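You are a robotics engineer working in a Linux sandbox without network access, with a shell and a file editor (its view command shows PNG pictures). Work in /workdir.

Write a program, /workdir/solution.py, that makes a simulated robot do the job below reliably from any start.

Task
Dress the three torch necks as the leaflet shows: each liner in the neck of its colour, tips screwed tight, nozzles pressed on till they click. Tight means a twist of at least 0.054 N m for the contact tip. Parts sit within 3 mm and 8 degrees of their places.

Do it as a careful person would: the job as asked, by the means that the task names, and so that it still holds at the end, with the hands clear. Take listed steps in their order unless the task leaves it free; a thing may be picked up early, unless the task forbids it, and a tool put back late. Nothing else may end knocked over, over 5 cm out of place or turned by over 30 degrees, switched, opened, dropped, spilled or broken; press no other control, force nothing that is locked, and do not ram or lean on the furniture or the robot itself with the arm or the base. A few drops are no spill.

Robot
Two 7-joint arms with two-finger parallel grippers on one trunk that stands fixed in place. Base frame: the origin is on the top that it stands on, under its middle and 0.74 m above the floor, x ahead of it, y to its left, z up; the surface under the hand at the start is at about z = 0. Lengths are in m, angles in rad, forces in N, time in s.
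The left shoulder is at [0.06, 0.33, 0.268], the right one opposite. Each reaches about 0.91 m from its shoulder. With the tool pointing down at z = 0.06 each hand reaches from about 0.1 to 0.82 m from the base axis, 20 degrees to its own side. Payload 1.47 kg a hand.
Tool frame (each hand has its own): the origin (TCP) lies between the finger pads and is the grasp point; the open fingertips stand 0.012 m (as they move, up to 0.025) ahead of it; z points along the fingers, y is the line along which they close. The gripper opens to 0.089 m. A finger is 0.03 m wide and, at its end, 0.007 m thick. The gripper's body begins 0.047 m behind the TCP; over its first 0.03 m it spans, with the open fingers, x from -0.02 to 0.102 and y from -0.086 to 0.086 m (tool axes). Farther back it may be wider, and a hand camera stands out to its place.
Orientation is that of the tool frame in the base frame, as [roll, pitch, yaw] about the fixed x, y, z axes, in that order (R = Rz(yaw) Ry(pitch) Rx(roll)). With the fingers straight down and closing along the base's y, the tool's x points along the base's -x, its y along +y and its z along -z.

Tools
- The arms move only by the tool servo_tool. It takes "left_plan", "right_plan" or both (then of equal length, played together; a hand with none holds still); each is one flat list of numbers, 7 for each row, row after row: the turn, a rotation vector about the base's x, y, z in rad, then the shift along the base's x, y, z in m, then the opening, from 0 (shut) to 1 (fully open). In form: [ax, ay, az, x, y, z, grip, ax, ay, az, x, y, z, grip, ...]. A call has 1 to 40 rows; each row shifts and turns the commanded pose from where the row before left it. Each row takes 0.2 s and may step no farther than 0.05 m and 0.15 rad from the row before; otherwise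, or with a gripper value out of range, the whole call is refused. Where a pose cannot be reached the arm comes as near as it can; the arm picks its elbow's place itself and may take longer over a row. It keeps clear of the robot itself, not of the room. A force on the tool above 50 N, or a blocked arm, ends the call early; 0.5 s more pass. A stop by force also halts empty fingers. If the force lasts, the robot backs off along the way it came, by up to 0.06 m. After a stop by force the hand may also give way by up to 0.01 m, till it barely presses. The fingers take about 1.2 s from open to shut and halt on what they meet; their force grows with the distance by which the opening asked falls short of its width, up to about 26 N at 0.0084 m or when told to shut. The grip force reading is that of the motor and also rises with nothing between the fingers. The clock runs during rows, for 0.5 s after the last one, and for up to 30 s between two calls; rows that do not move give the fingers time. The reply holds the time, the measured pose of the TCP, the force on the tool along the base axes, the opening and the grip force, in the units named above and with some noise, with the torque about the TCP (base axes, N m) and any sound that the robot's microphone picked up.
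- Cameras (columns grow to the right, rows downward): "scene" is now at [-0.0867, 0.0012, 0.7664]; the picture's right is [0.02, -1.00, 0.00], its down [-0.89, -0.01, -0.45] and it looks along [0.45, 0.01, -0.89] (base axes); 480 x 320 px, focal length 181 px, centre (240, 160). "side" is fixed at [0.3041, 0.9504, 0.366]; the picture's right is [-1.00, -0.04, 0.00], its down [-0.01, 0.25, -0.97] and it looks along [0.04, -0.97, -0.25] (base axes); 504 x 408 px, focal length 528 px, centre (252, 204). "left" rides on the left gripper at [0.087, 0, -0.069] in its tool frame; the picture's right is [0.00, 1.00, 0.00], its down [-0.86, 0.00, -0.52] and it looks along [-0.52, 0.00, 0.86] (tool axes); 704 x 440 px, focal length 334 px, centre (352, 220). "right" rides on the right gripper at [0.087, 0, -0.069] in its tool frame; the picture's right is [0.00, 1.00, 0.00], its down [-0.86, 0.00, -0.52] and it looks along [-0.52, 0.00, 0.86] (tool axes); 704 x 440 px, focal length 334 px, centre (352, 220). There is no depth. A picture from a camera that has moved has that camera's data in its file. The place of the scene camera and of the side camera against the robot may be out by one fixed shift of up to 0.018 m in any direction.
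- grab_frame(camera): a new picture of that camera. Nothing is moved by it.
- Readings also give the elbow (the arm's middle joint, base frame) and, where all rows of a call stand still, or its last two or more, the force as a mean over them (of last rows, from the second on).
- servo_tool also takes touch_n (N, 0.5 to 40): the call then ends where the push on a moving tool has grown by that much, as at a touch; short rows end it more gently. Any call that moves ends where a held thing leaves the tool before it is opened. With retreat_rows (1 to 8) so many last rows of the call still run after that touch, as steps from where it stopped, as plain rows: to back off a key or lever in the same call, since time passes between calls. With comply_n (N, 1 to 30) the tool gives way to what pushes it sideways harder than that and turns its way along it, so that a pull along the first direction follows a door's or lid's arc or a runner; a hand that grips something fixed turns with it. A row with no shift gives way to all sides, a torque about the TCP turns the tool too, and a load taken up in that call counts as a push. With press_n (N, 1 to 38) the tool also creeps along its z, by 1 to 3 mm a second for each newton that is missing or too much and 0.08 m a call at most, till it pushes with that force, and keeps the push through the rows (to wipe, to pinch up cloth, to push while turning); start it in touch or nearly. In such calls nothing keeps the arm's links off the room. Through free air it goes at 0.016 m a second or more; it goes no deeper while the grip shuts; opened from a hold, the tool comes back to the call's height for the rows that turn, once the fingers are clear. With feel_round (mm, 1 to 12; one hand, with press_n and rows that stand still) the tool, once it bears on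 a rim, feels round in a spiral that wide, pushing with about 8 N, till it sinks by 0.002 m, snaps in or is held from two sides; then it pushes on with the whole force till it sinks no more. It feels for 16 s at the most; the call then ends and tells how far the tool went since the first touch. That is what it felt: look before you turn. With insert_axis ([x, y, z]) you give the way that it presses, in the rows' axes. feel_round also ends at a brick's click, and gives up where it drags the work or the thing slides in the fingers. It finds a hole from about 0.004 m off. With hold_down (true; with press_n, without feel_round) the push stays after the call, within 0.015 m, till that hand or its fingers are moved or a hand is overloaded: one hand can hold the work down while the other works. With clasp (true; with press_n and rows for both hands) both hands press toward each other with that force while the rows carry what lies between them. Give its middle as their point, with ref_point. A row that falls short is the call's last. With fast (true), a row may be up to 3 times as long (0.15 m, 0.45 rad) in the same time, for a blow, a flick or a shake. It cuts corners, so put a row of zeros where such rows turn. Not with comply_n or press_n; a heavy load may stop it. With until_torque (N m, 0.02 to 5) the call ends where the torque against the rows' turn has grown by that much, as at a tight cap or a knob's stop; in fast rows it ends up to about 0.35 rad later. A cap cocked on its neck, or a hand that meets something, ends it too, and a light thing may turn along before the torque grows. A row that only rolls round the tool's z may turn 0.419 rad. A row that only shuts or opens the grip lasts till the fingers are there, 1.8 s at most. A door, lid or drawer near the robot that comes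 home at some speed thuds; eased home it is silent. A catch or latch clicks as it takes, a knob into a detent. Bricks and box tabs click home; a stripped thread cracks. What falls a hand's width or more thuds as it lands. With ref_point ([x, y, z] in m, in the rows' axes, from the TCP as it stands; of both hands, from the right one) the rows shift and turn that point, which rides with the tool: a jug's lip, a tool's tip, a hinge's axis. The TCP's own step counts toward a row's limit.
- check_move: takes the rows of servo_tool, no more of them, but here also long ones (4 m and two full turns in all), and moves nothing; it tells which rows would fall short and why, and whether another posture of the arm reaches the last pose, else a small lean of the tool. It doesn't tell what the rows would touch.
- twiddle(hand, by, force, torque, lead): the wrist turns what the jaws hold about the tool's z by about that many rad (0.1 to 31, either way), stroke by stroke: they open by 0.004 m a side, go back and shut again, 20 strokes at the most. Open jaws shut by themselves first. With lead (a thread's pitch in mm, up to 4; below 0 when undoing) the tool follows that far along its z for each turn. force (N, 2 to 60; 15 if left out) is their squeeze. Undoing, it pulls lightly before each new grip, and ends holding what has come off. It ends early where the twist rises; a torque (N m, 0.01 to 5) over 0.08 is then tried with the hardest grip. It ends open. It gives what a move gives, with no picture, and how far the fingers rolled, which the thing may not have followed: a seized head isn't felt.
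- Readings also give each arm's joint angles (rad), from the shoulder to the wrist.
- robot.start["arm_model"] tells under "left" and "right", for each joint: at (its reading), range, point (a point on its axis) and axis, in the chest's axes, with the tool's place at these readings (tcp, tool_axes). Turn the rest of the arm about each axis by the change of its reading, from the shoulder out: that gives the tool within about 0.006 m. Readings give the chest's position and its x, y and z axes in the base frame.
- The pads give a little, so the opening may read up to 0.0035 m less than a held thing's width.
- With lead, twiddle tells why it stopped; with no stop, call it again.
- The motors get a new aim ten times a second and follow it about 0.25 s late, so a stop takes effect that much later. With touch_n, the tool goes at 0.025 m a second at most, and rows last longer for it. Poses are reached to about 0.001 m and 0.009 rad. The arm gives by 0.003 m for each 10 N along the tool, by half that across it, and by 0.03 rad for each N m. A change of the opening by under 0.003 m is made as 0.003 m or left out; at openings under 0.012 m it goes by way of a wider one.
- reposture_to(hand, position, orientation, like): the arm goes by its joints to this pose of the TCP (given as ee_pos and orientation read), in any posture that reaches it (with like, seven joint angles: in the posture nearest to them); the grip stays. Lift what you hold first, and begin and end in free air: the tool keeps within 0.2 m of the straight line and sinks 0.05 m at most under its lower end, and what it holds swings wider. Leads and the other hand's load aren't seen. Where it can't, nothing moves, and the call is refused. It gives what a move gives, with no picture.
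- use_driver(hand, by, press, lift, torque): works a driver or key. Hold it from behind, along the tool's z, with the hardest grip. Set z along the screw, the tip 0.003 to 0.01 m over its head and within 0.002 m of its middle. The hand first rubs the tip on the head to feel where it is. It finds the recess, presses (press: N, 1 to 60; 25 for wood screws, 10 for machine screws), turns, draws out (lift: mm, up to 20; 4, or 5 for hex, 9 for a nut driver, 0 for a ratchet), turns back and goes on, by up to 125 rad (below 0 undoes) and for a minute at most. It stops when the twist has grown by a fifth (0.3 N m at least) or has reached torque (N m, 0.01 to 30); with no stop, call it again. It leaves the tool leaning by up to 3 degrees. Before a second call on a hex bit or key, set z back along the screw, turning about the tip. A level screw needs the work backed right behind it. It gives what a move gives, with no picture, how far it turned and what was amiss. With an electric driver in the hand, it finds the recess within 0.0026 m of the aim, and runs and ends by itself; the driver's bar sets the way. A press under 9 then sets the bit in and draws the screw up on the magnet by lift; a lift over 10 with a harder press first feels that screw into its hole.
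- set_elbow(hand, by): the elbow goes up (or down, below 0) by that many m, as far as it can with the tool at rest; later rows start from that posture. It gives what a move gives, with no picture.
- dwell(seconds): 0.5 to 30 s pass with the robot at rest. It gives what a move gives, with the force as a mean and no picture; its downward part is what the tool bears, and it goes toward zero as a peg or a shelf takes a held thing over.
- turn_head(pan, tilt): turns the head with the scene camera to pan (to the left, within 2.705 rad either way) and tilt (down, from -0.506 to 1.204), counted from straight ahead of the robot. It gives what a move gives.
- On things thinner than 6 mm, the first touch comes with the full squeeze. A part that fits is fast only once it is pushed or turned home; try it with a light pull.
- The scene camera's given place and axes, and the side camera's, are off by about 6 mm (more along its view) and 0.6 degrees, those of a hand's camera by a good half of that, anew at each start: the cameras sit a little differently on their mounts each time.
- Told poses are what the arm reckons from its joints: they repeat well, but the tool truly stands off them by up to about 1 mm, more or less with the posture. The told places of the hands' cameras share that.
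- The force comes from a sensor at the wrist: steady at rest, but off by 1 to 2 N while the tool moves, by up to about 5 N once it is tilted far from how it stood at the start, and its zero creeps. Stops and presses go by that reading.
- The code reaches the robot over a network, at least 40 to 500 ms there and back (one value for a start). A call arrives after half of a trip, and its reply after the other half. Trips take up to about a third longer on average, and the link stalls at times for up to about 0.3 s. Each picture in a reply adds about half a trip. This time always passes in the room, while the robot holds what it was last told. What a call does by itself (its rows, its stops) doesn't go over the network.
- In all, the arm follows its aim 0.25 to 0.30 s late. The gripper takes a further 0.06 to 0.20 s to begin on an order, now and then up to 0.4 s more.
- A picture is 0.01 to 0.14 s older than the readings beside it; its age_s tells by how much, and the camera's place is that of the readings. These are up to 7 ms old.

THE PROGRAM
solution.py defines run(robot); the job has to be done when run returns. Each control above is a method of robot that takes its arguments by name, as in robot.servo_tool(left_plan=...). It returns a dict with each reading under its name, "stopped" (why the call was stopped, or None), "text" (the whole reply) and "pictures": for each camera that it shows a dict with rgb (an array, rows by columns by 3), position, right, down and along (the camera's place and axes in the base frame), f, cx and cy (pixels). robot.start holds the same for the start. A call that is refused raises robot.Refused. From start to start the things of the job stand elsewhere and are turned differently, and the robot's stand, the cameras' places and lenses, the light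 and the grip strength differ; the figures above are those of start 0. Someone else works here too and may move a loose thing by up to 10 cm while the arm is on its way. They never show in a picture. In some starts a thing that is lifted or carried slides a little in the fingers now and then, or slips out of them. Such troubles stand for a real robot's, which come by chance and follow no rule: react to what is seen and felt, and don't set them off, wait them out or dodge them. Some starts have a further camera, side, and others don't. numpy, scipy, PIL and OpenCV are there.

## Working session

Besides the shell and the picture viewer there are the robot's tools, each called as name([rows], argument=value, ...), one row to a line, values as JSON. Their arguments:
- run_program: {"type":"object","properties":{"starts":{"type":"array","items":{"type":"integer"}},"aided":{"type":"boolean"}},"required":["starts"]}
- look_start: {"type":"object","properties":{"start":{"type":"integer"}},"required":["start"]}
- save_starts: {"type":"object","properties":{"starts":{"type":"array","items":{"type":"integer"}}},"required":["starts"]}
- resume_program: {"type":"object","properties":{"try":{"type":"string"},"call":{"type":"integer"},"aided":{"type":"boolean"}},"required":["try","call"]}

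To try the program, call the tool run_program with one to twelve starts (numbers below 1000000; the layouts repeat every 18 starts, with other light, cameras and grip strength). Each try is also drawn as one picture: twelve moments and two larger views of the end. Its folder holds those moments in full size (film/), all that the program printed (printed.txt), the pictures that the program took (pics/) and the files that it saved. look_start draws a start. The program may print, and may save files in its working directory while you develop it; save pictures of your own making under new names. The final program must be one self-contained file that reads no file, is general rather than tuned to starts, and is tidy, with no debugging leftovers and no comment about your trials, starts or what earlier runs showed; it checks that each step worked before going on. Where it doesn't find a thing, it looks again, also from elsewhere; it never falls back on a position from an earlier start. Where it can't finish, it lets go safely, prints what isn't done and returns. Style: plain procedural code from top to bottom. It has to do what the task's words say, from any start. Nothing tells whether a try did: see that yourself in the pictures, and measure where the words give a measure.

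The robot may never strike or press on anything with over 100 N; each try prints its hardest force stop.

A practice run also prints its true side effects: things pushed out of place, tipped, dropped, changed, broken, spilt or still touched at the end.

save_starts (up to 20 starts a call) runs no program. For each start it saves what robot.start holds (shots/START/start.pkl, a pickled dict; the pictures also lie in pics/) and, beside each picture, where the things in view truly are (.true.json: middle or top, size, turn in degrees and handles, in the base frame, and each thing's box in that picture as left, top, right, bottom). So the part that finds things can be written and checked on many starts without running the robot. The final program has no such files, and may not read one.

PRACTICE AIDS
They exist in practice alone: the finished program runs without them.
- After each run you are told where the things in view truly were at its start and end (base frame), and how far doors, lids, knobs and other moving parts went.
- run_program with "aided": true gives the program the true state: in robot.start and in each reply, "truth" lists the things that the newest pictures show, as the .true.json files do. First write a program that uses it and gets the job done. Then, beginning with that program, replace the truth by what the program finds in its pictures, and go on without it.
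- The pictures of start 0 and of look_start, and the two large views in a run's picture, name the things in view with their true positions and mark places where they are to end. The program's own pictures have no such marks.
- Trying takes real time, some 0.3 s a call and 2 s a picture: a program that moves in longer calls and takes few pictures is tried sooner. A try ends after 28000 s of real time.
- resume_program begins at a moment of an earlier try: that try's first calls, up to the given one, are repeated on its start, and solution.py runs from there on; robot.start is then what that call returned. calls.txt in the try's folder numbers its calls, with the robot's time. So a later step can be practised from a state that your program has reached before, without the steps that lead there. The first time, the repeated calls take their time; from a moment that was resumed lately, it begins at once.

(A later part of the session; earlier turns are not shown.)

```bash
cd /workdir; cat src/40_vision.py src/45_colours.py src/50_room.py
```

```text
# ---------------------------------------------------------------- pictures and edges

CAMERA = pose(turn(-0.54314 * Y) @ turn(np.pi / 2 * Z), [0.08665, 0, -0.0697])


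def make_view(picture, mount, width):
    """A hand camera's picture with the camera's and the tool's pose."""
    axes = turn(rotvec(np.array([picture["right"], picture["down"], picture["along"]]).T))
    tool = pose(axes, picture["position"]) @ inverse(CAMERA)
    rgb = cv2.GaussianBlur(np.asarray(picture["rgb"], np.float32) / 255, (0, 0), 0.6)
    return {"rgb": rgb, "tool": tool, "camera": tool @ mount, "width": width, "f": picture["f"],
            "centre": np.array([picture["cx"], picture["cy"]]) - 0.5,
            "depth": np.full(rgb.shape[:2], 9, np.float32)}


def eye(view):
    return view["camera"][:3, 3]


def project(view, points):
    q = apply(inverse(view["camera"]), points)
    return q[..., :2] / np.maximum(q[..., 2:], 1e-3) * view["f"] + view["centre"]


def rays(view, uv):
    flat = (np.asarray(uv) - view["centre"]) / view["f"]
    return unit(np.concatenate([flat, np.ones_like(flat[..., :1])], -1) @ view["camera"][:3, :3].T)


def on_level(view, uv, height):
    """Where the lines of sight through these pixels meet a level plane."""
    along = rays(view, uv)
    return eye(view) + along * (height - eye(view)[2]) / np.minimum(along[..., 2:], -1e-3)


def in_picture(view, uv, border=3):
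    return ((uv > border) & (uv < 2 * view["centre"] - border)).all(-1)


def sample(image, uv, how=cv2.INTER_LINEAR):
    flat = np.clip(uv, -9, 9999).astype(np.float32).reshape(-1, 2)
    maps = np.resize(flat, (len(flat) // 256 + 1, 256, 2))
    values = cv2.remap(image, maps, None, how, borderMode=cv2.BORDER_REPLICATE)
    return values.reshape(-1, *image.shape[2:])[:len(flat)].reshape(np.shape(uv)[:-1] + image.shape[2:])


def depth_picture(view, boxes, balls=()):
    """For each pixel, how far away the nearest of these things is."""
    rows, columns = view["rgb"].shape[:2]
    pixels = grid(np.arange(1, rows, 2) - 0.5, np.arange(1, columns, 2) - 0.5)[..., ::-1]
    directions = rays(view, pixels)
    depth = np.full(pixels.shape[:2], np.inf, np.float32)
    for T, half in boxes:
        uv = project(view, apply(T, grid(*[[-1, 1]] * 3).reshape(-1, 3) * half)) / 2
        low, high = np.clip([uv.min(0) - 1, uv.max(0) + 2], 0, 9999).astype(int)
        patch = np.s_[low[1]:high[1], low[0]:high[0]]
        depth[patch] = np.minimum(depth[patch], box_hits(eye(view), directions[patch], T, half))
    for centre, size in balls:
        depth = np.minimum(depth, ball_hits(eye(view), directions, centre, size))
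    depth = cv2.erode(np.minimum(depth, 9).astype(np.float32), np.ones((3, 3), np.uint8))
    return cv2.resize(depth, (columns, rows), interpolation=cv2.INTER_NEAREST)


def in_sight(view, points):
    """Which points lie in the picture and are hidden by nothing known."""
    uv = project(view, points)
    return in_picture(view, uv) & (norm(points - eye(view)) < sample(view["depth"], uv, cv2.INTER_NEAREST) + 2 * MM)


def image_edges(view, points, tangents):
    """Pixels of edge points, and the directions across the edges there."""
    uv = project(view, points)
    along = unit(project(view, points + tangents * 1e-4) - uv)
    return uv, along[..., ::-1] * [1, -1]


def find_edges(view, uv, normals, reach):
    """How far along each normal the likeliest edge lies, and how strong it is."""
    steps = np.arange(-reach - 1, reach + 1.01, 0.5)
    line = uv[:, None] + steps[None, :, None] * normals[:, None]
    along = (normals[:, ::-1] * [1, -1])[:, None]
    values = sum(sample(view["rgb"], line + k * along, cv2.INTER_CUBIC) for k in (-1, 0, 1)) / 3
    slope = norm(values[:, 2:] - values[:, :-2])
    steps = steps[1:-1]
    peak = (slope[:, 1:-1] >= slope[:, :-2]) & (slope[:, 1:-1] >= slope[:, 2:])
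    merit = peak * np.sqrt(slope[:, 1:-1]) * np.exp(-0.7 * (steps[1:-1] / reach) ** 2)
    best = merit.argmax(1) + 1
    a, b, c = (slope[np.arange(len(uv)), best + k] for k in (-1, 0, 1))
    return steps[best] + 0.5 * np.clip(0.5 * (a - c) / (a - 2 * b + c - 1e-9), -1, 1), b * (merit.max(1) > 0)


def fit_edges(items, spread, reaches):
    """Adjust unknowns, expected near zero within `spread`, till the items' edges lie on those in the pictures.

    An item is a view, a function that gives its edges for a pose, and a function that gives its pose for the
    unknowns. Returns the unknowns and, for each item, the share of its edges that were found.
    """
    spread = np.array(spread, float)
    x = np.zeros(len(spread))
    for reach in reaches:
        slopes, offsets, weights, counts = [np.zeros((0, len(x)))], [[]], [[]], []
        for view, edges, place in items:
            T = place(x * spread)
            points, tangents = edges(view, T)
            counts.append(len(points))
            if len(points):
                uv, normals = image_edges(view, apply(T, points), tangents @ T[:3, :3].T)
                offset, strength = find_edges(view, uv, normals, reach)
                moved = [project(view, apply(place((x + 0.01 * d) * spread), points)) for d in np.eye(len(x))]
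                slopes.append(((np.array(moved) - uv) * normals).sum(-1).T / 0.01)
                offsets.append(offset)
                weights.append(np.clip(strength / 0.04 - 0.3, 0, 1))
        J, offset, weight = np.vstack(slopes), np.concatenate(offsets), np.concatenate(weights)
        step = np.zeros(len(x))
        for _ in range(6):
            w = weight / (1 + ((offset - J @ step) / (0.2 + 0.25 * reach)) ** 2) ** 2
            step = np.linalg.solve(J.T @ (w[:, None] * J) + np.eye(len(x)), J.T @ (w * offset) - x)
        x += step
    found = np.split(weight * (np.abs(offset - J @ step) < 0.9), np.cumsum(counts)[:-1])
    return x * spread, [share.sum() / max(len(share), 12) for share in found]


def finger_edges(view, _):
    """Straight edges of the two fingers that the hand's own camera sees against the room."""
    lines = [((16, 7, -16.9), (16, 7, -5.4), 16), ((16, 2.8, -2.93), (16, 5.8, -2.93), 5),
             ((9, 0, -1.97), (-9, 0, -1.97), 16), ((-14.15, 0, -8), (-14.15, 0, -30), 16)]
    if view["width"] < 0.06:
        lines += [((7.9, 13, -11.9), (7.9, 11.5, -11.9), 5), ((7.9, 14, -13.9), (7.9, 14, -25.9), 16)]
    tip = [0, view["width"] / 2, finger_end(view["width"])]
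    points = np.vstack([np.linspace(a, b, n) for a, b, n in lines]) * MM + tip
    tangents = np.vstack([np.tile(unit(np.subtract(b, a)), (n, 1)) for a, b, n in lines])
    return np.vstack([points, points * [1, -1, 1]]), np.vstack([tangents, tangents * [1, -1, 1]])


def camera_mount(views):
    """Where the camera truly sits on its hand, from the fingers' edges in views taken with the told mount."""
    def mount(x):
        return CAMERA @ pose(turn(x[3:]), x[:3])

    def contrast(x):
        total = 0
        for view in views:
            T = view["camera"] @ inverse(mount(x))
            points, tangents = finger_edges(view, T)
            uv, normals = image_edges(view, apply(T, points), tangents @ T[:3, :3].T)
            inner, outer = np.sort([sample(view["rgb"], uv + k * normals).max(-1) for k in (-3, 3)], axis=0)
            total += np.clip(np.log((outer + 0.02) / (inner + 0.02)), 0, 0.7).mean()
        return total

    shifts = np.arange(-8, 8.1, 1.6) * MM
    first = max((np.array([a, b, c, 0, 0, 0]) for a in shifts for b in shifts for c in shifts[1::2]), key=contrast)
    items = [(view, finger_edges, lambda x, view=view: view["camera"] @ inverse(mount(first + x))) for view in views]
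    x, found = fit_edges(items, [0.01] * 3 + [0.01] * 3, (5, 4, 3, 2, 1.5, 1.5))
    return mount(first + x), np.mean(found)


# ---------------------------------------------------------------- colours

# Ranges of lightness, red over blue and green over both, as logarithms of the ratio to the table's colour.
COLOURS = {
    "table": ((-0.7, 0.6), (-0.1, 0.1), (-0.08, 0.08)),
    "black": ((-9, -0.6), (-0.3, 0.5), (-0.2, 0.15)),
    "dark": ((-9, -0.6), (-0.3, 1.0), (-0.4, 0.15)),
    "plain": ((-9, 9), (0.13, 0.6), (-0.16, 0.1)),
    "paper": ((-0.35, 9), (0.16, 0.52), (-0.13, 0.07)),
    "copper": ((-1.2, 9), (0.55, 1.5), (-0.2, 0.06)),
    "warm": ((-9, 9), (0.82, 9), (-9, 9)),
    "wood": ((-0.6, 9), (0.55, 1.0), (-0.1, 0.09)),
    "red": ((-9, 9), (0.5, 9), (-9, -0.19)),
    "yellow": ((-9, 9), (0.6, 9), (0.17, 9)),
    "blue": ((-9, 9), (-9, -0.15), (-0.3, 0.2)),
}
PAINT = {"blue liner": "blue", "red liner": "red", "yellow liner": "yellow",
         "ring": "black", "diffuser": "plain", "tip": "copper", "nozzle": "plain"}


def table_tint(views):
    """The table's colour as this camera shows it."""
    points = grid(np.arange(0.05, 0.5, 0.01), np.arange(-0.45, 0.45, 0.01), [0.0]).reshape(-1, 3)
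    colours = [sample(view["rgb"], project(view, points))[in_sight(view, points)] for view in views]
    return np.log(np.median(np.vstack(colours), axis=0) + 0.02)


def likeness(view, colour):
    """For each pixel, from 0 to 1, how well it fits the named colour."""
    if "tones" not in view:
        r, g, b = cv2.split(np.log(view["rgb"] + 0.02) - view["tint"].astype(np.float32))
        light, warm, green = (r + g + b) / 3, r - b, g - (r + b) / 2
        table = (np.hypot(warm, green) < 0.06) & (np.abs(light) < 0.5)
        view["tones"] = [light - (np.median(light[table]) if table.mean() > 0.05 else 0), warm, green]
    if colour not in view:
        view[colour] = np.ones_like(view["tones"][0])
        for tone, (low, high), soft in zip(view["tones"], COLOURS[colour], (0.12, 0.05, 0.03)):
            view[colour] *= ramp(tone, low - soft, low + soft) * ramp(tone, high + soft, high - soft)
    return view[colour]


def colour_at(views, colour, points):
    """How well the points fit the colour in the views that show them."""
    total, count = 0, 0
    for view in views:
        seen = in_sight(view, points)
        total = total + seen * sample(likeness(view, colour), project(view, points))
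        count = count + seen
    return total / (count + 0.5)


def grain(view):
    """For each pixel, the direction across the edge there, as cosine and sine of twice its angle."""
    if "grain" not in view:
        image = cv2.GaussianBlur(np.sqrt(view["rgb"]), (0, 0), 0.5)
        dx, dy = (cv2.Sobel(image, cv2.CV_32F, *order, scale=1 / 8) for order in ((1, 0), (0, 1)))
        xx, yy, xy = ((a * b).sum(-1) for a, b in ((dx, dx), (dy, dy), (dx, dy)))
        view["grain"] = cv2.GaussianBlur(np.dstack([xx - yy, 2 * xy]) / (xx + yy + 0.018 ** 2)[..., None], (0, 0), 0.7)
    return view["grain"]


# ---------------------------------------------------------------- the fixture, the block and the leaflet

NECK_COLOURS = ("blue", "red", "yellow")
COLLAR_TOP, STUD_TOP, NECK_PITCH, BLOCK_TOP, BLOCK_FLOOR = 0.092, 0.127, 0.085, 0.022, 0.004
LEAFLET_HALF, LEAFLET_SLANT, LEAFLET_LEAN = 0.21, 0.306, 0.524
PLAN_STEP = 0.003


def table_plan(height):
    return grid(np.arange(-0.05, 0.75, PLAN_STEP), np.arange(-0.6, 0.6, PLAN_STEP), [height])[:, :, 0]


def solid_edges(kind, others=(), above=-np.inf):
    """The edge function of a round solid from some height up, for fit_edges; others, as (kind, pose), may hide it."""
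    def edges(view, T):
        points, tangents, seen, _ = contour(kind, apply(inverse(T), eye(view))[None], 1.5 * MM)
        keep = seen[0] & (points[0, :, 2] > above) & in_sight(view, apply(T, points[0]))
        for name, U in [(kind, T), *others]:
            keep &= ~inside_solid(name, apply(inverse(U) @ T, points), apply(inverse(U), eye(view))[None])[0]
        return points[0, keep], tangents[0, keep]
    return edges


def collar_spots(views, colour):
    """The places where a collar of this colour may stand, each with its likelihood."""
    plan = table_plan(COLLAR_TOP - 0.007)
    top, low = (colour_at(views, colour, plan + k * Z) for k in (0.003, -0.003))
    fit = cv2.blur(top * low, (7, 7))
    fit -= cv2.blur(fit, (21, 21))
    peak = (fit == cv2.dilate(fit, np.ones((15, 15)))) & (fit > 0.05)
    return list(zip(plan[peak] * [1, 1, 0], fit[peak]))


def find_necks(views):
    """The foot of each neck's axis on the table, by the colour of its collar; None unless they make a row."""
    rows = []
    for (a, fit_a), (b, fit_b), (c, fit_c) in product(*(collar_spots(views, colour) for colour in NECK_COLOURS)):
        gaps = np.sort(norm(np.array([a - b, b - c, c - a])))
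        if np.abs(gaps - np.array([1, 1, 2]) * NECK_PITCH).max() < 9 * MM:
            rows.append((fit_a + fit_b + fit_c, (a, b, c)))
    if not rows:
        return None
    necks = {}
    for colour, foot in zip(NECK_COLOURS, max(rows, key=lambda row: row[0])[1]):
        items = [(view, solid_edges(kind), lambda x: pose(p=foot + x)) for view in views for kind in ("collar", "stem")]
        necks[colour] = foot + fit_edges(items, [4 * MM, 4 * MM, 1 * MM], (4, 3, 2, 1.5))[0] * [1, 1, 0]
    return necks


def fixture_boxes(views, necks):
    """The plate, the bar and the three pipes, on that side of the row of necks where the bar is seen."""
    feet = np.array(list(necks.values()))
    row = np.linalg.svd(feet - feet.mean(0))[2][0]
    top = grid([0.036, 0.041], np.linspace(-0.11, 0.11, 12), [0.032]).reshape(-1, 3)
    T = max((pose(frame(Z, side * np.cross(row, Z)), feet.mean(0)) for side in (1, -1)),
            key=lambda T: colour_at(views, "paper", apply(T, top)).mean())
    bolts = [box(T @ pose(p=[x, y, 0]), [-0.007, -0.007, 0], [0.007, 0.007, 0.011])
             for x, y in product((-0.014, 0.05), (-0.126, 0.126))]
    pipes = [box(pose(T[:3, :3], foot), [-0.009, -0.013, 0], [0.038, 0.013, 0.07]) for foot in feet]
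    plate, bar = box(T, [-0.025, -0.137, 0], [0.061, 0.137, 0.006]), box(T, [-0.007, -0.12, 0], [0.046, 0.12, 0.032])
    return [plate, bar] + bolts + pipes


def bound_boxes(centre):
    """Around the table that has this centre: the wall behind it, the room at its sides, and its edges."""
    corners = [([0.375, -1.4, 0], [1, 1.4, 1.5]), ([-2, -1.4, -0.01], [-0.4, 1.4, 0])]
    corners += [([-1, side * y, -0.01], [1, side * 1.4, z]) for side in (1, -1) for y, z in ((0.635, 0), (0.7, 0.2))]
    return [box(pose(p=centre), low, high) for low, high in corners]


def find_rectangle(views, colour, face, half, margin, starts):
    """Where a flat face of one colour stands: the pose of its foot on the table, or None.

    `face` is the pose of its middle over that foot; the search begins at the rows of x, y and heading in `starts`.
    """
    steps = np.linspace(-0.94, 0.94, 12)
    rim = np.vstack([grid(steps, [-1, 1], [0]).reshape(-1, 3), grid([-1, 1], steps, [0]).reshape(-1, 3)])
    outward = np.trunc(rim)
    rim = rim * [*half, 0]
    outlines = [apply(face, points) for points in (0.6 * rim, rim - margin * outward, rim + margin * outward)]

    def score(rows):
        along = heading(rows[:, 2])[:, None]
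        feet, across = rows[:, None] * [1, 1, 0], np.cross(Z, along)
        core, inner, outer = (feet + p[:, :1] * along + p[:, 1:2] * across + p[:, 2:] * Z for p in outlines)
        return (0.5 * colour_at(views, colour, core)
                + colour_at(views, colour, inner) - colour_at(views, "table", inner)
                - colour_at(views, colour, outer) + 0.5 * colour_at(views, "table", outer)).mean(1)

    def edges(view, T):
        seen = in_sight(view, apply(T, rim))
        return rim[seen], np.cross(Z, outward)[seen]

    def foot(row):
        return pose(turn(row[2] * Z), row * [1, 1, 0])

    row, fit = climb(score, starts, [3 * margin, 3 * margin, 0.15], 7, 200)
    items = [(view, edges, lambda x: foot(row + x) @ face) for view in views]
    return foot(row + fit_edges(items, [margin, margin, 0.03], (8, 5, 3, 2))[0]) if fit > 0.5 else None


def find_block(views):
    """The wooden block that holds the liners, as a box."""
    plan = table_plan(BLOCK_TOP)[::4, ::4]
    spots = np.vstack([plan[colour_at(views, "wood", plan) > 0.55], np.zeros(3)])
    starts = [(x, y, bearing) for x, y, _ in spots for bearing in np.arange(0, np.pi, 0.26)]
    T = find_rectangle(views, "wood", pose(p=BLOCK_TOP * Z), (0.075, 0.016), 0.004, starts)
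    return None if T is None else box(T, [-0.076, -0.017, 0], [0.076, 0.017, BLOCK_TOP])


def find_leaflet(views):
    """The standing leaflet, as a slab behind its face."""
    lean = pose(turn((LEAFLET_LEAN - np.pi / 2) * Y))
    starts = grid(np.arange(0.2, 0.75, 0.03), np.arange(-0.45, 0.5, 0.06), np.linspace(-0.8, 0.8, 7)).reshape(-1, 3)
    face = lean @ pose(p=LEAFLET_SLANT / 2 * X)
    T = find_rectangle(views, "paper", face, (LEAFLET_SLANT / 2, LEAFLET_HALF), 0.008, starts)
    side = LEAFLET_HALF + 0.006
    return None if T is None else box(T @ lean, [-0.004, -side, -0.17], [LEAFLET_SLANT + 0.008, side, 0.004])
```

```bash
cd /workdir; cat src/55_parts.py src/70_grasps.py
```

```text
# ---------------------------------------------------------------- finding the loose parts

SURE = 0.45


def as_row(kind, T):
    """A pose as the row that the searches work on: the part's middle, then its axis."""
    return np.concatenate([middle(kind, T), T[:3, 2]])


def as_pose(kind, row):
    return pose(frame(row[3:]), row[:3] - unit(row[3:]) * length(kind) / 2)


def mirror_fit(view, feet, axes):
    """How well the view shows the room's light on plated nozzles where they mirror upward, and the table elsewhere."""
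    heights = np.linspace(0.03, 0.97, 12) * length("nozzle")
    radii = np.interp(heights, *profile("nozzle").T)
    sight = unit(eye(view) - feet - axes * length("nozzle") / 2)
    aside = unit(np.cross(axes, sight))
    sines = np.linspace(-0.93, 0.93, 12)[:, None]
    normals = sines * aside[:, None] + np.sqrt(1 - sines ** 2) * np.cross(aside, axes)[:, None]
    upward = 2 * (normals * sight[:, None]).sum(-1) * normals[..., 2] - sight[:, 2:]
    points = (feet[:, None] + heights[:, None] * axes[:, None])[:, :, None] + radii[:, None, None] * normals[:, None]
    weights = np.clip(5 * upward, -1, 1)[:, None] * in_sight(view, points)
    plain = sample(likeness(view, "plain"), project(view, points))
    return (weights * plain).mean((1, 2)) / 0.6 - (np.maximum(weights, 0) * (1 - plain)).mean((1, 2))


def mouth_fit(view, feet, axes):
    """How well the view shows the dark mouth of standing nozzles, which mirror the table everywhere else."""
    tops, around = (feet + length("nozzle") * axes)[:, None], heading(np.arange(8) * np.pi / 4)
    within, beyond = (sample(likeness(view, "dark"), project(view, tops + size * around)).mean(1)
                      for size in (4 * MM, 10 * MM))
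    centre = sample(likeness(view, "dark"), project(view, tops[:, 0]))
    return 0.8 * (within * centre - beyond) * ramp(axes[:, 2], 0.9, 1)


def outline_fit(view, kind, rows, on_table=True, covers=()):
    """How well the part's edges, its colour and the table around it fit the view, for each row; 1 at best.

    `covers` are solids, as (kind, pose), that may hide some of it.
    """
    axes = frame(rows[:, 3:])
    feet = rows[:, :3] - axes[..., 2] * length(kind) / 2
    spacing = np.clip(4 * norm(rows[0, :3] - eye(view)) / view["f"], 2 * MM, 3.5 * MM)
    points, tangents, seen, bounding = contour(kind, np.einsum("ni,nij->nj", eye(view) - feet, axes), spacing)
    points, tangents = feet[:, None] + points @ axes.transpose(0, 2, 1), tangents @ axes.transpose(0, 2, 1)
    uv, normals = image_edges(view, points, tangents)
    for name, T in covers:
        seen = seen & ~inside_solid(name, apply(inverse(T), points), apply(inverse(T), eye(view))[None])
    shown = seen & in_sight(view, points)

    def mean(values, weights):
        least = (0.25 if not on_table else 0.6 if "liner" in kind else 0.85) * (weights * seen).sum(1)
        return (values * weights * shown).sum(1) / np.maximum((weights * shown).sum(1), least + 1e-6)

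    doubled = np.stack([normals[..., 0] ** 2 - normals[..., 1] ** 2, 2 * normals[..., 0] * normals[..., 1]], -1)
    edges = mean((sample(grain(view), uv) * doubled).sum(-1), np.where(bounding, 1, 0.5))
    if not on_table and kind in ("ring", "diffuser", "nozzle"):
        return edges
    inward = project(view, rows[:, :3])[:, None] - uv
    normals *= np.sign((normals * inward).sum(-1, keepdims=True))
    own, beyond = likeness(view, "warm" if kind == "tip" and not on_table else PAINT[kind]), uv - 2.5 * normals
    outer = sample(own, beyond)
    if on_table:
        bare = sample(view["depth"], beyond, cv2.INTER_NEAREST) > 8
        outer = np.where(bare, 1 - sample(likeness(view, "table"), beyond), outer)
    if kind == "nozzle":
        sheen = mirror_fit(view, feet, axes[..., 2]) + mouth_fit(view, feet, axes[..., 2])
        return (edges + sheen - mean(outer, bounding)) / 1.7
    inner = (sample(own, uv + 1.5 * normals) + sample(own, uv + 0.4 * inward)) / 2
    return (edges + mean(inner - outer, bounding)) / 2


def rests(kind):
    """The ways a part usually comes to rest: the height of its middle, and its axis' rise."""
    standing = (length(kind) / 2 + BLOCK_FLOOR * ("liner" in kind), 1)
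    return [standing] * (kind != "nozzle") + [(radius(kind), 0)]


def best_rest(view, kind, uv):
    """The resting pose near this pixel that fits the view best, as a row, and its fit."""
    def score(rows):
        return outline_fit(view, kind, rows)

    found = []
    for height, rise in rests(kind):
        centre = on_level(view, uv, height)
        reach = 0.12 * length(kind) + 1.5 * MM
        axes = [rise * Z] if rise else heading(np.arange(0, 2 * np.pi, 0.2))
        spread = np.array([reach, reach, 0, 0, 0, 0] if rise else [reach, reach, 0, 0.15, 0.15, 0])
        starts = [np.concatenate([centre, axis]) for axis in axes]
        row, fit = climb(score, starts, spread, 4, 30 if rise else 48)
        if kind in ("tip", "nozzle") and not rise:
            row, fit = fittest(climb(score, [row * [1, 1, 1, k, k, k]], spread / 3, 3, 30) for k in (1, -1))
        found.append((row, fit))
    return fittest(found)


def blobs(view, kind, colour, covered):
    """The middles of the patches of this colour and of the part's size that nothing known explains."""
    mask = (likeness(view, colour) > 0.5) & ~covered
    mask = cv2.morphologyEx(mask.astype(np.uint8), cv2.MORPH_CLOSE, np.ones((3, 3)))
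    _, _, stats, centres = cv2.connectedComponentsWithStats(mask)
    for area, uv in zip(stats[1:, cv2.CC_STAT_AREA], centres[1:]):
        place = on_level(view, uv, radius(kind))
        away = norm(place - eye(view))
        size = area * (away / view["f"]) ** 2 / radius(kind) ** 2
        well_seen = away < 0.7 and eye(view)[2] > 0.4 * away and in_picture(view, uv, 12)
        if well_seen and 0.8 < size < 6 + 6 * length(kind) / radius(kind):
            yield uv


def sift(views, kind, ledges):
    """The resting pose on the tops of these boxes that fits all the views best: its fit and the pose."""
    def score(rows):
        return np.mean([outline_fit(view, kind, rows) for view in views], axis=0)

    rows = []
    for (T, half), (height, rise) in product(ledges, rests(kind)["liner" in kind:]):
        places = grid(*(np.arange(-size, size, 2.5 * MM if rise else 4 * MM) for size in half[:2]), [half[2] + height])
        axes = [Z] if rise else heading(np.arange(0, np.pi * (1 + (kind in ("tip", "nozzle"))), 0.2))
        rows += [np.concatenate(pair) for pair in product(apply(T, places.reshape(-1, 3)), axes)]
    rows = np.array(rows)
    fits = np.concatenate([score(batch) for batch in np.array_split(rows, len(rows) // 2000 + 1)])
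    shift, swivel = np.array([2 * MM, 2 * MM, 0, 0, 0, 0]), np.array([0, 0, 0, 0.1, 0.1, 0])
    leaders = rows[np.argsort(-fits)[:12]]
    row, fit = fittest(climb(score, [row], shift + swivel * (1 - row[5]), 4, 40) for row in leaders)
    return fit, as_pose(kind, row)


def follow(view, kind, T):
    """The part near where it was known to be, if need be end for end: its fit and its pose."""
    swivel = 0.05 * (abs(T[2, 2]) < 0.95)
    spread = np.array([2 * MM, 2 * MM, 0, swivel, swivel, 0])
    signs = (1, -1) if swivel and kind in ("tip", "nozzle") else (1,)
    starts = [as_row(kind, T) * [1, 1, 1, k, k, k] for k in signs]
    row, fit = fittest(climb(lambda rows: outline_fit(view, kind, rows), [start], spread, 5, 40) for start in starts)
    return fit, kind, as_pose(kind, row)


def detect_parts(view, block, plate, known):
    """The parts that one view shows, as (fit, kind, pose), the best first; `known` are those to be expected."""
    clutter = view["depth"] < 8
    on_block = depth_picture(view, [block] if block else []) <= view["depth"]
    found = [follow(view, kind, T) for kind, T in known if in_picture(view, project(view, middle(kind, T)))]
    for kind in PAINT:
        for uv in blobs(view, kind, PAINT[kind], clutter & ~on_block if "liner" in kind else clutter):
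            row, fit = best_rest(view, kind, uv)
            found.append((fit, kind, as_pose(kind, row)))
    kept = []
    for fit, kind, T in sorted(found, key=lambda entry: -entry[0]):
        taken = any(overlap(kind, T, name, U) or (kind == name and "liner" in kind) for _, name, U in kept)
        edge_of_plate = kind == "blue liner" and point_gaps(middle(kind, T), [plate])[0] < 1.5 * MM
        if fit > 0.2 and not taken and not edge_of_plate:
            kept.append((fit, kind, T))
    return kept


def standing_nozzles(view):
    """The dark spots that may be the mouths of standing nozzles, as (fit, kind, pose)."""
    feet = [on_level(view, uv, length("nozzle")) * [1, 1, 0]
            for uv in blobs(view, "diffuser", "dark", view["depth"] < 8)]
    return [follow(view, "nozzle", pose(p=foot)) for foot in feet if mouth_fit(view, foot[None], Z[None])[0] > 0.5]


def free_fit(views, kind, T):
    """The pose near this one, leaning any way, that fits the views best, and its fit."""
    def score(rows):
        rise = np.abs(unit(rows[:, 3:])[:, 2])
        lowest = rows[:, 2] - rise * length(kind) / 2 - np.sqrt(1 - rise ** 2) * radius(kind)
        return np.mean([outline_fit(view, kind, rows) for view in views], axis=0) - ramp(lowest, -1 * MM, -8 * MM)

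    sight = unit(eye(views[0]) - middle(kind, T))
    axes = [np.cos(rise) * heading(angle) + np.sin(rise) * Z
            for rise in (-0.4, 0, 0.4, 0.8, 1.3) for angle in np.arange(0, 6.2, 0.35)]
    starts = [np.concatenate([middle(kind, T) + k * sight, axis])
              for k in np.arange(-0.024, 0.04, 0.004) for axis in axes]
    row, fit = climb(score, starts + [as_row(kind, T)], np.array([3 * MM] * 3 + [0.15] * 3), 7, 200)
    return as_pose(kind, row * ([1, 1, 1] + [-1 if row[5] < 0 and kind not in ("tip", "nozzle") else 1] * 3)), fit


def overlap(kind, T, other_kind, U):
    """Whether two parts in these poses would take up the same room."""
    return min(point_gaps(middle(kind, T), [part_box(other_kind, U)])[0],
               point_gaps(middle(other_kind, U), [part_box(kind, T)])[0]) < 1 * MM


# ---------------------------------------------------------------- choosing a grasp

APPROACH = 0.055
# What a grasp is good for, how far off square it is, and the least that it costs.
GRASP_ORDER = [("fit", 0, 0), ("pass", 0, 1), ("shift", 0, 5.5),
               ("shift", 0.25, 12), ("shift", -0.25, 12), ("shift", 0.5, 16), ("shift", -0.5, 16)]


def tool_at(R, point, across, bite, width):
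    """The tool's pose that has the point on its pads, `across` from their middle and `bite` behind their end."""
    return pose(R, point - R @ [across, 0, finger_end(width) - bite])


def ends(kind, T):
    """The poses that count as this one: parts that look alike from both ends may be taken either way up."""
    return [T] if kind in ("tip", "nozzle") else [T, flipped(kind, T)]


def end_grasps(kind, T):
    """Grasps by the top, in which the part can go onto a neck."""
    width = 2 * np.interp(BARE[kind] + 2 * MM, *profile(kind).T)
    leans, rolls = np.radians([0, 12, -12, 24, -24, 35, -35]), np.radians(np.arange(0, 360, 10))
    for U, lean, roll in product(ends(kind, T), leans, rolls):
        if lean == 0 or kind not in ("tip", "nozzle"):
            R = U[:3, :3] @ turn(roll * Z) @ turn(lean * Y) @ DOWN
            across = -np.clip(0.025 * lean, -0.009, 0.009)
            height = BARE[kind] - 1.5 * MM * bool(lean) + (0.016 - abs(across)) * abs(np.sin(lean))
            yield tool_at(R, apply(U, height * Z), across, 0, width), 4 * abs(lean), U, width


def side_grasps(kind, T):
    """Grasps across the foot, which leave the top free for the other hand."""
    r, rolls, pitches = radius(kind), np.radians([0, 8, -8, 16, -16, 24, -24]), np.radians([0, 8, -8])
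    for U, side, roll, pitch in product(ends(kind, T), (1, -1), rolls, pitches):
        if side < 0 and pitch < 0.1 * (kind == "nozzle"):
            continue
        axis = U[:3, 2]
        R = turn(roll * axis) @ frame(unit(axis * axis[2] - Z), -side * axis) @ turn(pitch * Y)
        for bite in np.array([r - 1.7 * MM, r - 3.2 * MM, r - 5 * MM, r - 7.5 * MM]).clip(1.3 * MM):
            edge = apply(U, (min(BARE[kind], 0.5 * length(kind)) - 3 * MM - 0.025 * max(0, -side * pitch)) * Z)
            if bite >= 0.35 * r:
                cost = 3 * abs(roll) + 6 * abs(pitch) + 2 * (1 - bite / r) + 0.8 * (side < 0)
                yield tool_at(R, edge, -side * 0.016, bite, 2 * r), cost, U, 2 * r


def any_grasps(kind, T, skew):
    """Grasps across the part or over its ends, good only for carrying it elsewhere; `skew` turns them off square."""
    axis, r, tipped = T[:3, 2], radius(kind), kind in ("ring", "diffuser") and abs(T[2, 2]) < 0.7
    if abs(axis[2]) > 0.95:
        holds = [(closing, 0.55, 2 * r) for closing in heading(np.arange(0, np.pi, 0.26))]
    else:
        shares = (0.5, 0.3, 0.7, 0.15, 0.85, 0.06, 0.94) if length(kind) > 0.03 else (0.5,)
        holds = [(unit(np.cross(axis, Z)), share, 2 * r) for share in shares]
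        holds += [(axis, 0.5, length(kind))] * bool(abs(axis[2]) < 0.5)
    leans, rolls = np.radians([0, 9, 18, 27, 36, 46, 57]), np.radians([0, 12, -12])
    for (closing, share, width), side, lean, roll in product(holds, (1, -1), [*leans, *-leans[1:]], rolls):
        down = unit(closing * closing[2] - Z)
        R = turn(skew * Z) @ frame(down, side * np.cross(closing, down)) @ turn(roll * X) @ turn(lean * Y)
        rights_it = abs(R[:, 2] @ axis) > 0.55 and abs(R[:, 1] @ axis) < 0.3
        cost = (1.5 * abs(lean) + 5 * abs(roll) + 16 * (share - 0.5) ** 2
                + 0.5 * (closing is axis) + 3 * (tipped and not rights_it))
        point = apply(T, share * length(kind) * Z)
        for across, bite in product((0, 0.011, -0.011), (r - 1.4 * MM, 0.6 * r, 0.35 * r)):
            yield tool_at(R, point, across, bite, width), cost + 2 * (1 - bite / r), T, width


def grasp_options(kind, T, use, skew):
    """The grasps for one use, as (tool pose, cost, the part's pose, its width between the pads)."""
    if use == "shift":
        return [option for option in any_grasps(kind, T, skew) if option[0][2, 2] < -0.5]
    if use == "pass" and (kind in ("ring", "diffuser") or abs(T[2, 2]) > 0.9):
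        return []
    return [option for option in (end_grasps if use == "fit" else side_grasps)(kind, T) if option[0][2, 2] < -0.6]


def plan_grasp(job, part, near=None):
    """The best grasp of a part, or None; grasps close to `near`, a hand and its tool's pose, are favoured."""
    boxes, best = room_boxes(job, part=part), {"cost": np.inf}
    for use, skew, least in GRASP_ORDER:
        options = grasp_options(part["kind"], part["pose"], use, skew) if least < best["cost"] else []
        for hand, slack, width in product(HANDS, (0.014, 0.008, 0.005), sorted({option[3] for option in options})):
            targets, costs, poses, _ = map(np.array, zip(*(option for option in options if option[3] == width)))
            costs += least + (slack < 0.01) + 4 * (slack < 0.006)
            costs += ramp(norm(part["pose"][:3, 3] - job["arms"][hand]["foot"]), 0.3, 0.8)
            if near is not None:
                turned = norm(targets[:, :3, :3] - near[1][:3, :3]).max(1)
                costs += np.minimum(1.5, 3 * turned + 1.5 * (hand != near[0]))
            if costs.min() < best["cost"]:
                span = min(OPEN, width + slack + 0.05 * abs(skew))
                body = arm_body(job, other(hand), job["park"][other(hand)])
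                carried, ways = gripper_boxes(span) + finger_boxes(width), -APPROACH * targets[:, :3, 2]
                postures, rated = rate_poses(job, hand, targets, costs, ways, carried, boxes, body)
                k = rated.argmin()
                if rated[k] < best["cost"]:
                    best = {"use": use, "hand": hand, "tool": targets[k], "joints": postures[k], "cost": rated[k],
                            "width": width, "opening": span, "pose": poses[k]}
    return best if np.isfinite(best["cost"]) else None
```

```bash
cd /workdir; cat src/60_motion.py
```

```text
# ---------------------------------------------------------------- keeping clear

TABLE = box(np.eye(4), [-1, -1, -0.2], [1, 1, 0])
OPEN_GRIPPER = gripper_boxes(OPEN)
# The hand as the robot reckons it near an arm's post, whatever the opening: fingers, links, camera and back.
GUARDED_HAND = [box(np.eye(4), np.array(a) * MM, np.array(b) * MM) for a, b in (
    ([-12.5, 46, -46], [12.5, 49.5, 8.5]), ([-12.5, -46, -46], [12.5, -49.5, 8.5]), ([-14, -82, -46], [14, 82, -150]),
    ([68, -15, -73], [103, 15, -105]), ([-58, -25, -85], [0, 25, -150]))]
# The postures that are tried: the twist of the upper arm, and the way the wrist is turned over.
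POSTURES = [(0, 0), (0.6, 0), (-0.6, 0), (1.2, 0), (-1.2, 0), *product((0.5, -0.5), (1, -1))]


class Trouble(Exception):
    """A step didn't go as planned."""


class Slip(Trouble):
    """A part left the fingers."""


class Refusal(Trouble):
    """The robot didn't take an order."""


class Hopeless(Exception):
    """A part can't be fitted at all."""


# What a step is tried again after: a trouble, or a search or a fit that had nothing to work on.
SETBACKS = (Trouble, ValueError, LookupError)


def other(hand):
    return HANDS[1 - HANDS.index(hand)]


def tool_pose(job, hand):
    reading = job["reading"]
    return pose(Rotation.from_euler("xyz", reading[hand + "_orientation"]).as_matrix(), reading[hand + "_ee_pos"])


def joints_of(job, hand):
    return np.array(job["reading"][hand + "_joint angles"])


def opening(job, hand):
    return job["reading"][hand + "_grip_width"]


def placed(T, boxes):
    return [(T @ own, half) for own, half in boxes]


def hand_boxes(job, hand, width=None):
    """The gripper and what it holds, in the tool frame."""
    held = job["held"][hand]
    load = [part_box(held["kind"], held["pose"], 2 * MM)] if held else []
    return gripper_boxes(opening(job, hand) if width is None else width) + load


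def neck_boxes(job, colour):
    """A neck with what it wears."""
    T = pose(p=job["necks"][colour])
    boxes = [box(T, [-0.013, -0.013, 0.06], [0.013, 0.013, 0.119]),
             box(T, [-0.005, -0.005, 0.119], [0.005, 0.005, STUD_TOP])]
    return boxes + [part_box(kind, shifted(T, SEATS[kind] * Z))
                    for kind in job["dressed"][colour] if SEATS[kind] + length(kind) > STUD_TOP]


def room_boxes(job, part=None, neck=None, loose=True):
    """All that stands on the table, but for one part or one neck."""
    boxes = job["stand"] + job["furniture"]
    boxes += [b for colour in job["necks"] if colour != neck for b in neck_boxes(job, colour)]
    return boxes + [part_box(p["kind"], p["pose"]) for p in job["parts"] if loose and p is not part and p["fit"] > SURE]


def arm_body(job, hand, joints=None):
    """An arm in some posture as obstacle: its gripper's boxes, its balls' centres and their radii."""
    arm = job["arms"][hand]
    tool = tool_pose(job, hand) if joints is None else tool_poses(arm, joints)[0]
    centres = arm_balls(arm, joints_of(job, hand) if joints is None else joints)[0]
    return placed(tool, hand_boxes(job, hand)), centres, arm["radii"]


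def ball_gaps(tools, carried, centres, radii):
    """For each pose of the tool, the least gap between the boxes that it carries and the balls."""
    return (point_gaps((centres - tools[:, None, :3, 3]) @ tools[:, :3, :3], carried).min(2) - radii).min(1)


def post_gaps(job, tools):
    return np.minimum(*(ball_gaps(tools, GUARDED_HAND, arm["post"], arm["girth"]) for arm in job["arms"].values()))


def body_gaps(job, hand, joints, carried, boxes, body):
    """For each posture, the arm's least gap to the boxes, and with the gripper's to `body` and to the arms' posts."""
    arm, (other_boxes, other_centres, other_radii) = job["arms"][hand], body
    tools, balls, radii, links = tool_poses(arm, joints), arm_balls(arm, joints), arm["radii"], arm["links"]
    moving, trunk = arm["real"] & (links >= 2), arm["real"] & (links <= 2)

    def apart(own, centres, sizes):
        return (norm(balls[:, own, None] - centres[..., None, :, :]) - radii[own, None] - sizes).min((1, 2))

    def from_boxes(own, others):
        return (point_gaps(balls[:, own], others).min(2) - radii[own]).min(1)

    return np.min([from_boxes(moving, boxes + [TABLE]), from_boxes(links >= 2, other_boxes),
                   apart(links >= 2, other_centres, other_radii),
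                   apart(links >= 5, balls[:, links <= 1], radii[links <= 1]) + 4 * MM,
                   ball_gaps(tools, carried, other_centres, other_radii),
                   ball_gaps(tools, carried, balls[:, trunk], radii[trunk]),
                   post_gaps(job, tools) + 1 * MM, box_gaps(tools, carried, other_boxes)], axis=0)


def rate_poses(job, hand, targets, costs, ways, carried, boxes, body, clear=1.5 * MM, keep=160):
    """Postures and costs for working at each target and moving on by its `way`; infinite cost where it can't."""
    arm = job["arms"][hand]
    ways = np.broadcast_to(ways, (len(targets), 3))
    costs, postures = np.array(costs, float), np.zeros((len(targets), 7))
    costs[(box_gaps(targets, carried[:12], [TABLE]) < 0.7 * MM) | (post_gaps(job, targets) < 3 * MM)] = np.inf
    gaps, sunk_table = np.ones(len(targets)), (shifted(TABLE[0], -0.012 * Z), TABLE[1])
    for share in (0, 0.3, 0.6, 1):
        live = np.isfinite(costs) & (gaps > clear)
        frames = targets[live].copy()
        frames[:, :3, 3] += share * ways[live]
        gaps[live] = np.minimum(gaps[live], box_gaps(frames, carried, boxes + [sunk_table]))
    costs += np.where(gaps > clear, 3 * ramp(gaps, clear + 0.01, 0) ** 2, np.inf)
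    rated = np.full(len(targets), np.inf)
    order = np.argsort(costs)[:np.isfinite(costs).sum()]
    for first in range(0, len(order), keep):
        if rated.min() < costs[order[first]] + 0.5:
            break
        for twist, wrist in POSTURES:
            extra, batch = abs(twist) + 0.5 * abs(wrist), order[first:first + keep]
            batch = batch[costs[batch] + extra < np.minimum(rated[batch], rated.min() + 2)]
            if not len(batch):
                continue
            far = targets[batch].copy()
            far[:, :3, 3] += ways[batch]
            seeds = elbow_up_seeds(arm, targets[batch], twist, wrist)
            near_joints, near_ok = solve_joints(arm, targets[batch], seeds, 16)
            far_joints, far_ok = solve_joints(arm, far, near_joints, 5)
            gap = np.minimum(*(body_gaps(job, hand, q, carried, boxes, body) for q in (near_joints, far_joints)))
            margin = np.minimum(*(joint_margin(arm, q) for q in (near_joints, far_joints)))
            margin = np.minimum(margin, np.minimum(near_joints[:, 3] - 0.35, np.abs(near_joints[:, 5]) - 0.1))
            cost = (costs[batch] + extra + 4 * ramp(gap, 0.04, 0) ** 2 + 2 * ramp(margin, 0.5, 0) ** 2
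                    + 0.06 * np.abs(far_joints - joints_of(job, hand)).sum(1)
                    + sum(3 * ramp(norm(far_joints - failed), 0.7, 0.2) for failed in job["failed"][hand]))
            possible = near_ok & far_ok & (gap > 4 * MM) & (margin > 0.08) & (norm(far_joints - near_joints) < 1.2)
            better = possible & (cost < rated[batch])
            rated[batch[better]], postures[batch[better]] = cost[better], far_joints[better]
    return postures, rated


# ---------------------------------------------------------------- moving

def call(job, control, **arguments):
    """Use one of the robot's controls and keep its readings; a held part that is gone is a trouble."""
    try:
        reply = job["reading"] = getattr(job["robot"], control)(**arguments)
    except job["robot"].Refused as reason:
        job["aim"] = {hand: tool_pose(job, hand) for hand in HANDS}
        raise Refusal(str(reason)) from None
    job["clicked"] |= bool(re.search("heard.*(snap|click)", reply["text"]))
    for hand, held in job["held"].items():
        if held and abs(opening(job, hand) - held["width"]) > max(3 * MM, 0.3 * held["width"]):
            job["held"][hand], job["aim"][hand] = None, tool_pose(job, hand)
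            note_loss(job, held["kind"], apply(tool_pose(job, hand), middle(held["kind"], held["pose"])))
            raise Slip(f"the {held['kind']} left the fingers")
    return reply


def rows_to(job, hand, target, step):
    aim = job["aim"][hand]
    change = np.concatenate([rotvec(target[:3, :3] @ aim[:3, :3].T), target[:3, 3] - aim[:3, 3]])
    count = int(np.clip(np.ceil(max(norm(change[:3]) / 0.12, norm(change[3:]) / step)), 1, 40))
    return {hand + "_plan": [*map(float, change / count), job["grip"][hand]] * count}


def move(job, hand, target, step=0.02, **options):
    """Take the tool straight to the target; False where a touch ended the move before it."""
    begin, rows = job["aim"][hand], rows_to(job, hand, target, step)
    job["aim"][hand] = target
    reply = call(job, "servo_tool", **rows, **options)
    now = tool_pose(job, hand)
    if "left the tool" in (reply["stopped"] or "") and not job["held"][hand]:
        job["aim"][hand] = now
        return move(job, hand, target, step, **options)
    if reply["stopped"]:
        way = unit(target[:3, 3] - begin[:3, 3])
        job["aim"][hand] = shifted(begin, way * np.dot(now[:3, 3] - begin[:3, 3], way))
        if "touch_n" not in options:
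            job["aim"][hand] = now
            raise Trouble(f"the {hand} arm was stopped")
    elif "out of reach" in reply["text"] and norm(now[:3, 3] - target[:3, 3]) > 2 * MM:
        job["aim"][hand] = now
        raise Trouble(f"the {hand} arm fell short")
    elif "touch_n" not in options and norm(now[:3, 3] - target[:3, 3]) > 1.6 * MM:
        job["aim"][hand] = pose(target[:3, :3], now[:3, 3])
    return not reply["stopped"]


def move_by(job, hand, shift, step=0.02, **options):
    return move(job, hand, shifted(job["aim"][hand], shift), step, **options)


def can_move(job, hand, target):
    return "fall short" not in job["robot"].check_move(**rows_to(job, hand, target, 0.015))["text"]


def settle(job, hand, point, goal):
    """Where a point given in the tool's axes reads as farther from its goal than the arm's play, shift the tool."""
    for _ in range(2):
        error = goal - apply(tool_pose(job, hand), point)
        if norm(error * [1, 1, 0.5]) < 1 * MM or not move_by(job, hand, 0.6 * error, 0.002, touch_n=5):
            break


def set_grip(job, hand, width):
    if abs(min(width, OPEN) - job["grip"][hand] * OPEN) > 0.5 * MM:
        job["grip"][hand] = min(1.0, float(width / OPEN))
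        call(job, "servo_tool", **{hand + "_plan": [0, 0, 0, 0, 0, 0, job["grip"][hand]]})


def raised(arm, joints, height):
    """The posture that holds the tool as this one does, but no lower than the height."""
    T = tool_poses(arm, joints)
    T[0, 2, 3] = max(T[0, 2, 3], height)
    found, ok = solve_joints(arm, T, [joints])
    return found[0] if ok[0] and joint_margin(arm, found[0]) > 0.02 and norm(found[0] - joints) < 2 else joints


def steps_between(a, b):
    return np.linspace(a, b, int(np.abs(b - a).max() / 0.04) + 2)


def grown_route(arm, begin, goal, room, random):
    """A route found by growing trees of postures from both ends till they meet, or None."""
    def branch(tree, toward, reach):
        twig = min(tree, key=lambda twig: norm(twig[-1] - toward))
        path = steps_between(twig[-1], toward)[:reach]
        free = np.append(room(path) > 0.55, False).argmin()
        if free > 2 or free == len(path):
            tree.append(twig + [path[free - 1]])
            return tree[-1]

    trees = [[[begin]], [[goal]]]
    for k in range(500):
        near = trees[k % 2][random.integers(len(trees[k % 2]))][-1]
        toward = raised(arm, near + random.normal(size=7) * random.uniform(0.1, 1.2), random.uniform(0, 0.45))
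        own = branch(trees[k % 2], np.clip(toward, *(arm["range"] + [0.1, -0.1]).T), 30)
        far = own and branch(trees[1 - k % 2], own[-1], 200)
        if far and norm(far[-1] - own[-1]) < 1e-6:
            route = (own + far[-2::-1])[::-1 if k % 2 else 1]
            short = [0]
            while short[-1] < len(route) - 1:
                clear = [i for i in range(short[-1] + 2, len(route))
                         if room(steps_between(route[short[-1]], route[i])).min() > 0.55]
                short.append(max(clear, default=short[-1] + 1))
            return [route[i] for i in short]
    return None


def free_way(job, hand, goal):
    """Postures by which the arm gets to the goal clear of everything, or None."""
    arm, begin = job["arms"][hand], joints_of(job, hand)
    boxes, carried, body = room_boxes(job), hand_boxes(job, hand), arm_body(job, other(hand))

    def gaps(path):
        return np.minimum(box_gaps(tool_poses(arm, path), carried, boxes + [TABLE]),
                          body_gaps(job, hand, path, carried, boxes, body))

    def room(path):
        """What share of the wanted gap each posture keeps; near cramped ends, less is wanted."""
        wanted = np.minimum(0.025, (end_gaps + 0.03 * np.abs(path[:, None] - [begin, goal])[..., :6].max(-1)).min(1))
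        return 1 + (gaps(path) - wanted) / np.maximum(wanted, 4 * MM)

    end_gaps = gaps(np.array([begin, goal]))
    routes = [[begin, goal]]
    for height in (0.14, 0.19, 0.24, 0.3, 0.37):
        up, down = raised(arm, begin, height), raised(arm, goal, height)
        routes += [[begin, up, goal], [begin, down, goal], [begin, up, down, goal]]
    shares = []
    for route in routes:
        shares.append(room(np.vstack([steps_between(a, b) for a, b in zip(route, route[1:])])).min())
        if shares[-1] > 0.9:
            break
    return routes[np.argmax(shares)] if max(shares) > 0.5 else grown_route(arm, begin, goal, room, job["random"])


def follow_route(job, hand, route, target=None):
    """Take the arm through these postures; `target` is the tool's exact pose in the last."""
    arm, stops, job["goal"][hand] = job["arms"][hand], [], route[-1]
    for a, b in zip(route, route[1:]):
        if norm(b - a) > 0.01:
            between = np.linspace(a, b, int(np.abs(b - a)[:6].max() / 0.9) + 2)[1:-1]
            # With a straight wrist the tool's pose leaves the posture open, so that is no place to stop.
            stops += [joints for joints in between if abs(joints[5]) > 0.3] + [b]
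    for count, joints in enumerate(stops or route[-1:], 1):
        T = target if target is not None and count >= len(stops) else tool_poses(arm, joints)[0]
        before, job["aim"][hand] = dict(job["aim"]), T
        try:
            call(job, "reposture_to", hand=hand, position=T[:3, 3].tolist(), like=joints.tolist(),
                 orientation=Rotation.from_matrix(T[:3, :3]).as_euler("xyz").tolist())
        except Refusal:
            job["aim"] = before
            for step in [*tool_poses(arm, np.linspace(joints_of(job, hand), joints, 4)[1:-1]), T]:
                move(job, hand, step, 0.03)
        if job["reading"]["stopped"] or np.abs(joints_of(job, hand) - joints)[:4].max() > 1.2:
            job["aim"][hand] = tool_pose(job, hand)
            raise Trouble(f"the {hand} arm didn't keep to its way")


def travel(job, hand, goal, target=None):
    """Bring the arm through free air into a posture; `target` is the tool's exact pose there."""
    route, job["goal"][hand] = free_way(job, hand, goal), goal
    if route is None and not job["held"][other(hand)] and not parked(job, other(hand)):
        away = free_way(job, other(hand), job["park"][other(hand)])
        if away:
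            follow_route(job, other(hand), away)
            route = free_way(job, hand, goal)
    if route is None:
        raise Trouble(f"no free way for the {hand} arm")
    follow_route(job, hand, route, target)


def park_posture(arm):
    """The arm turned out to its side, where its shoulder leaves the other hand the most room."""
    outward = heading(1.6 * np.sign(arm["foot"][1]))
    T = pose(frame(-Z, outward), arm["foot"] + 0.38 * outward + 0.34 * Z)[None]
    return solve_joints(arm, T, elbow_up_seeds(arm, T, 0))[0][0]


def parked(job, hand):
    return norm(joints_of(job, hand) - job["park"][hand]) < 0.2


def park(job, hand):
    if not parked(job, hand):
        travel(job, hand, job["park"][hand])
```

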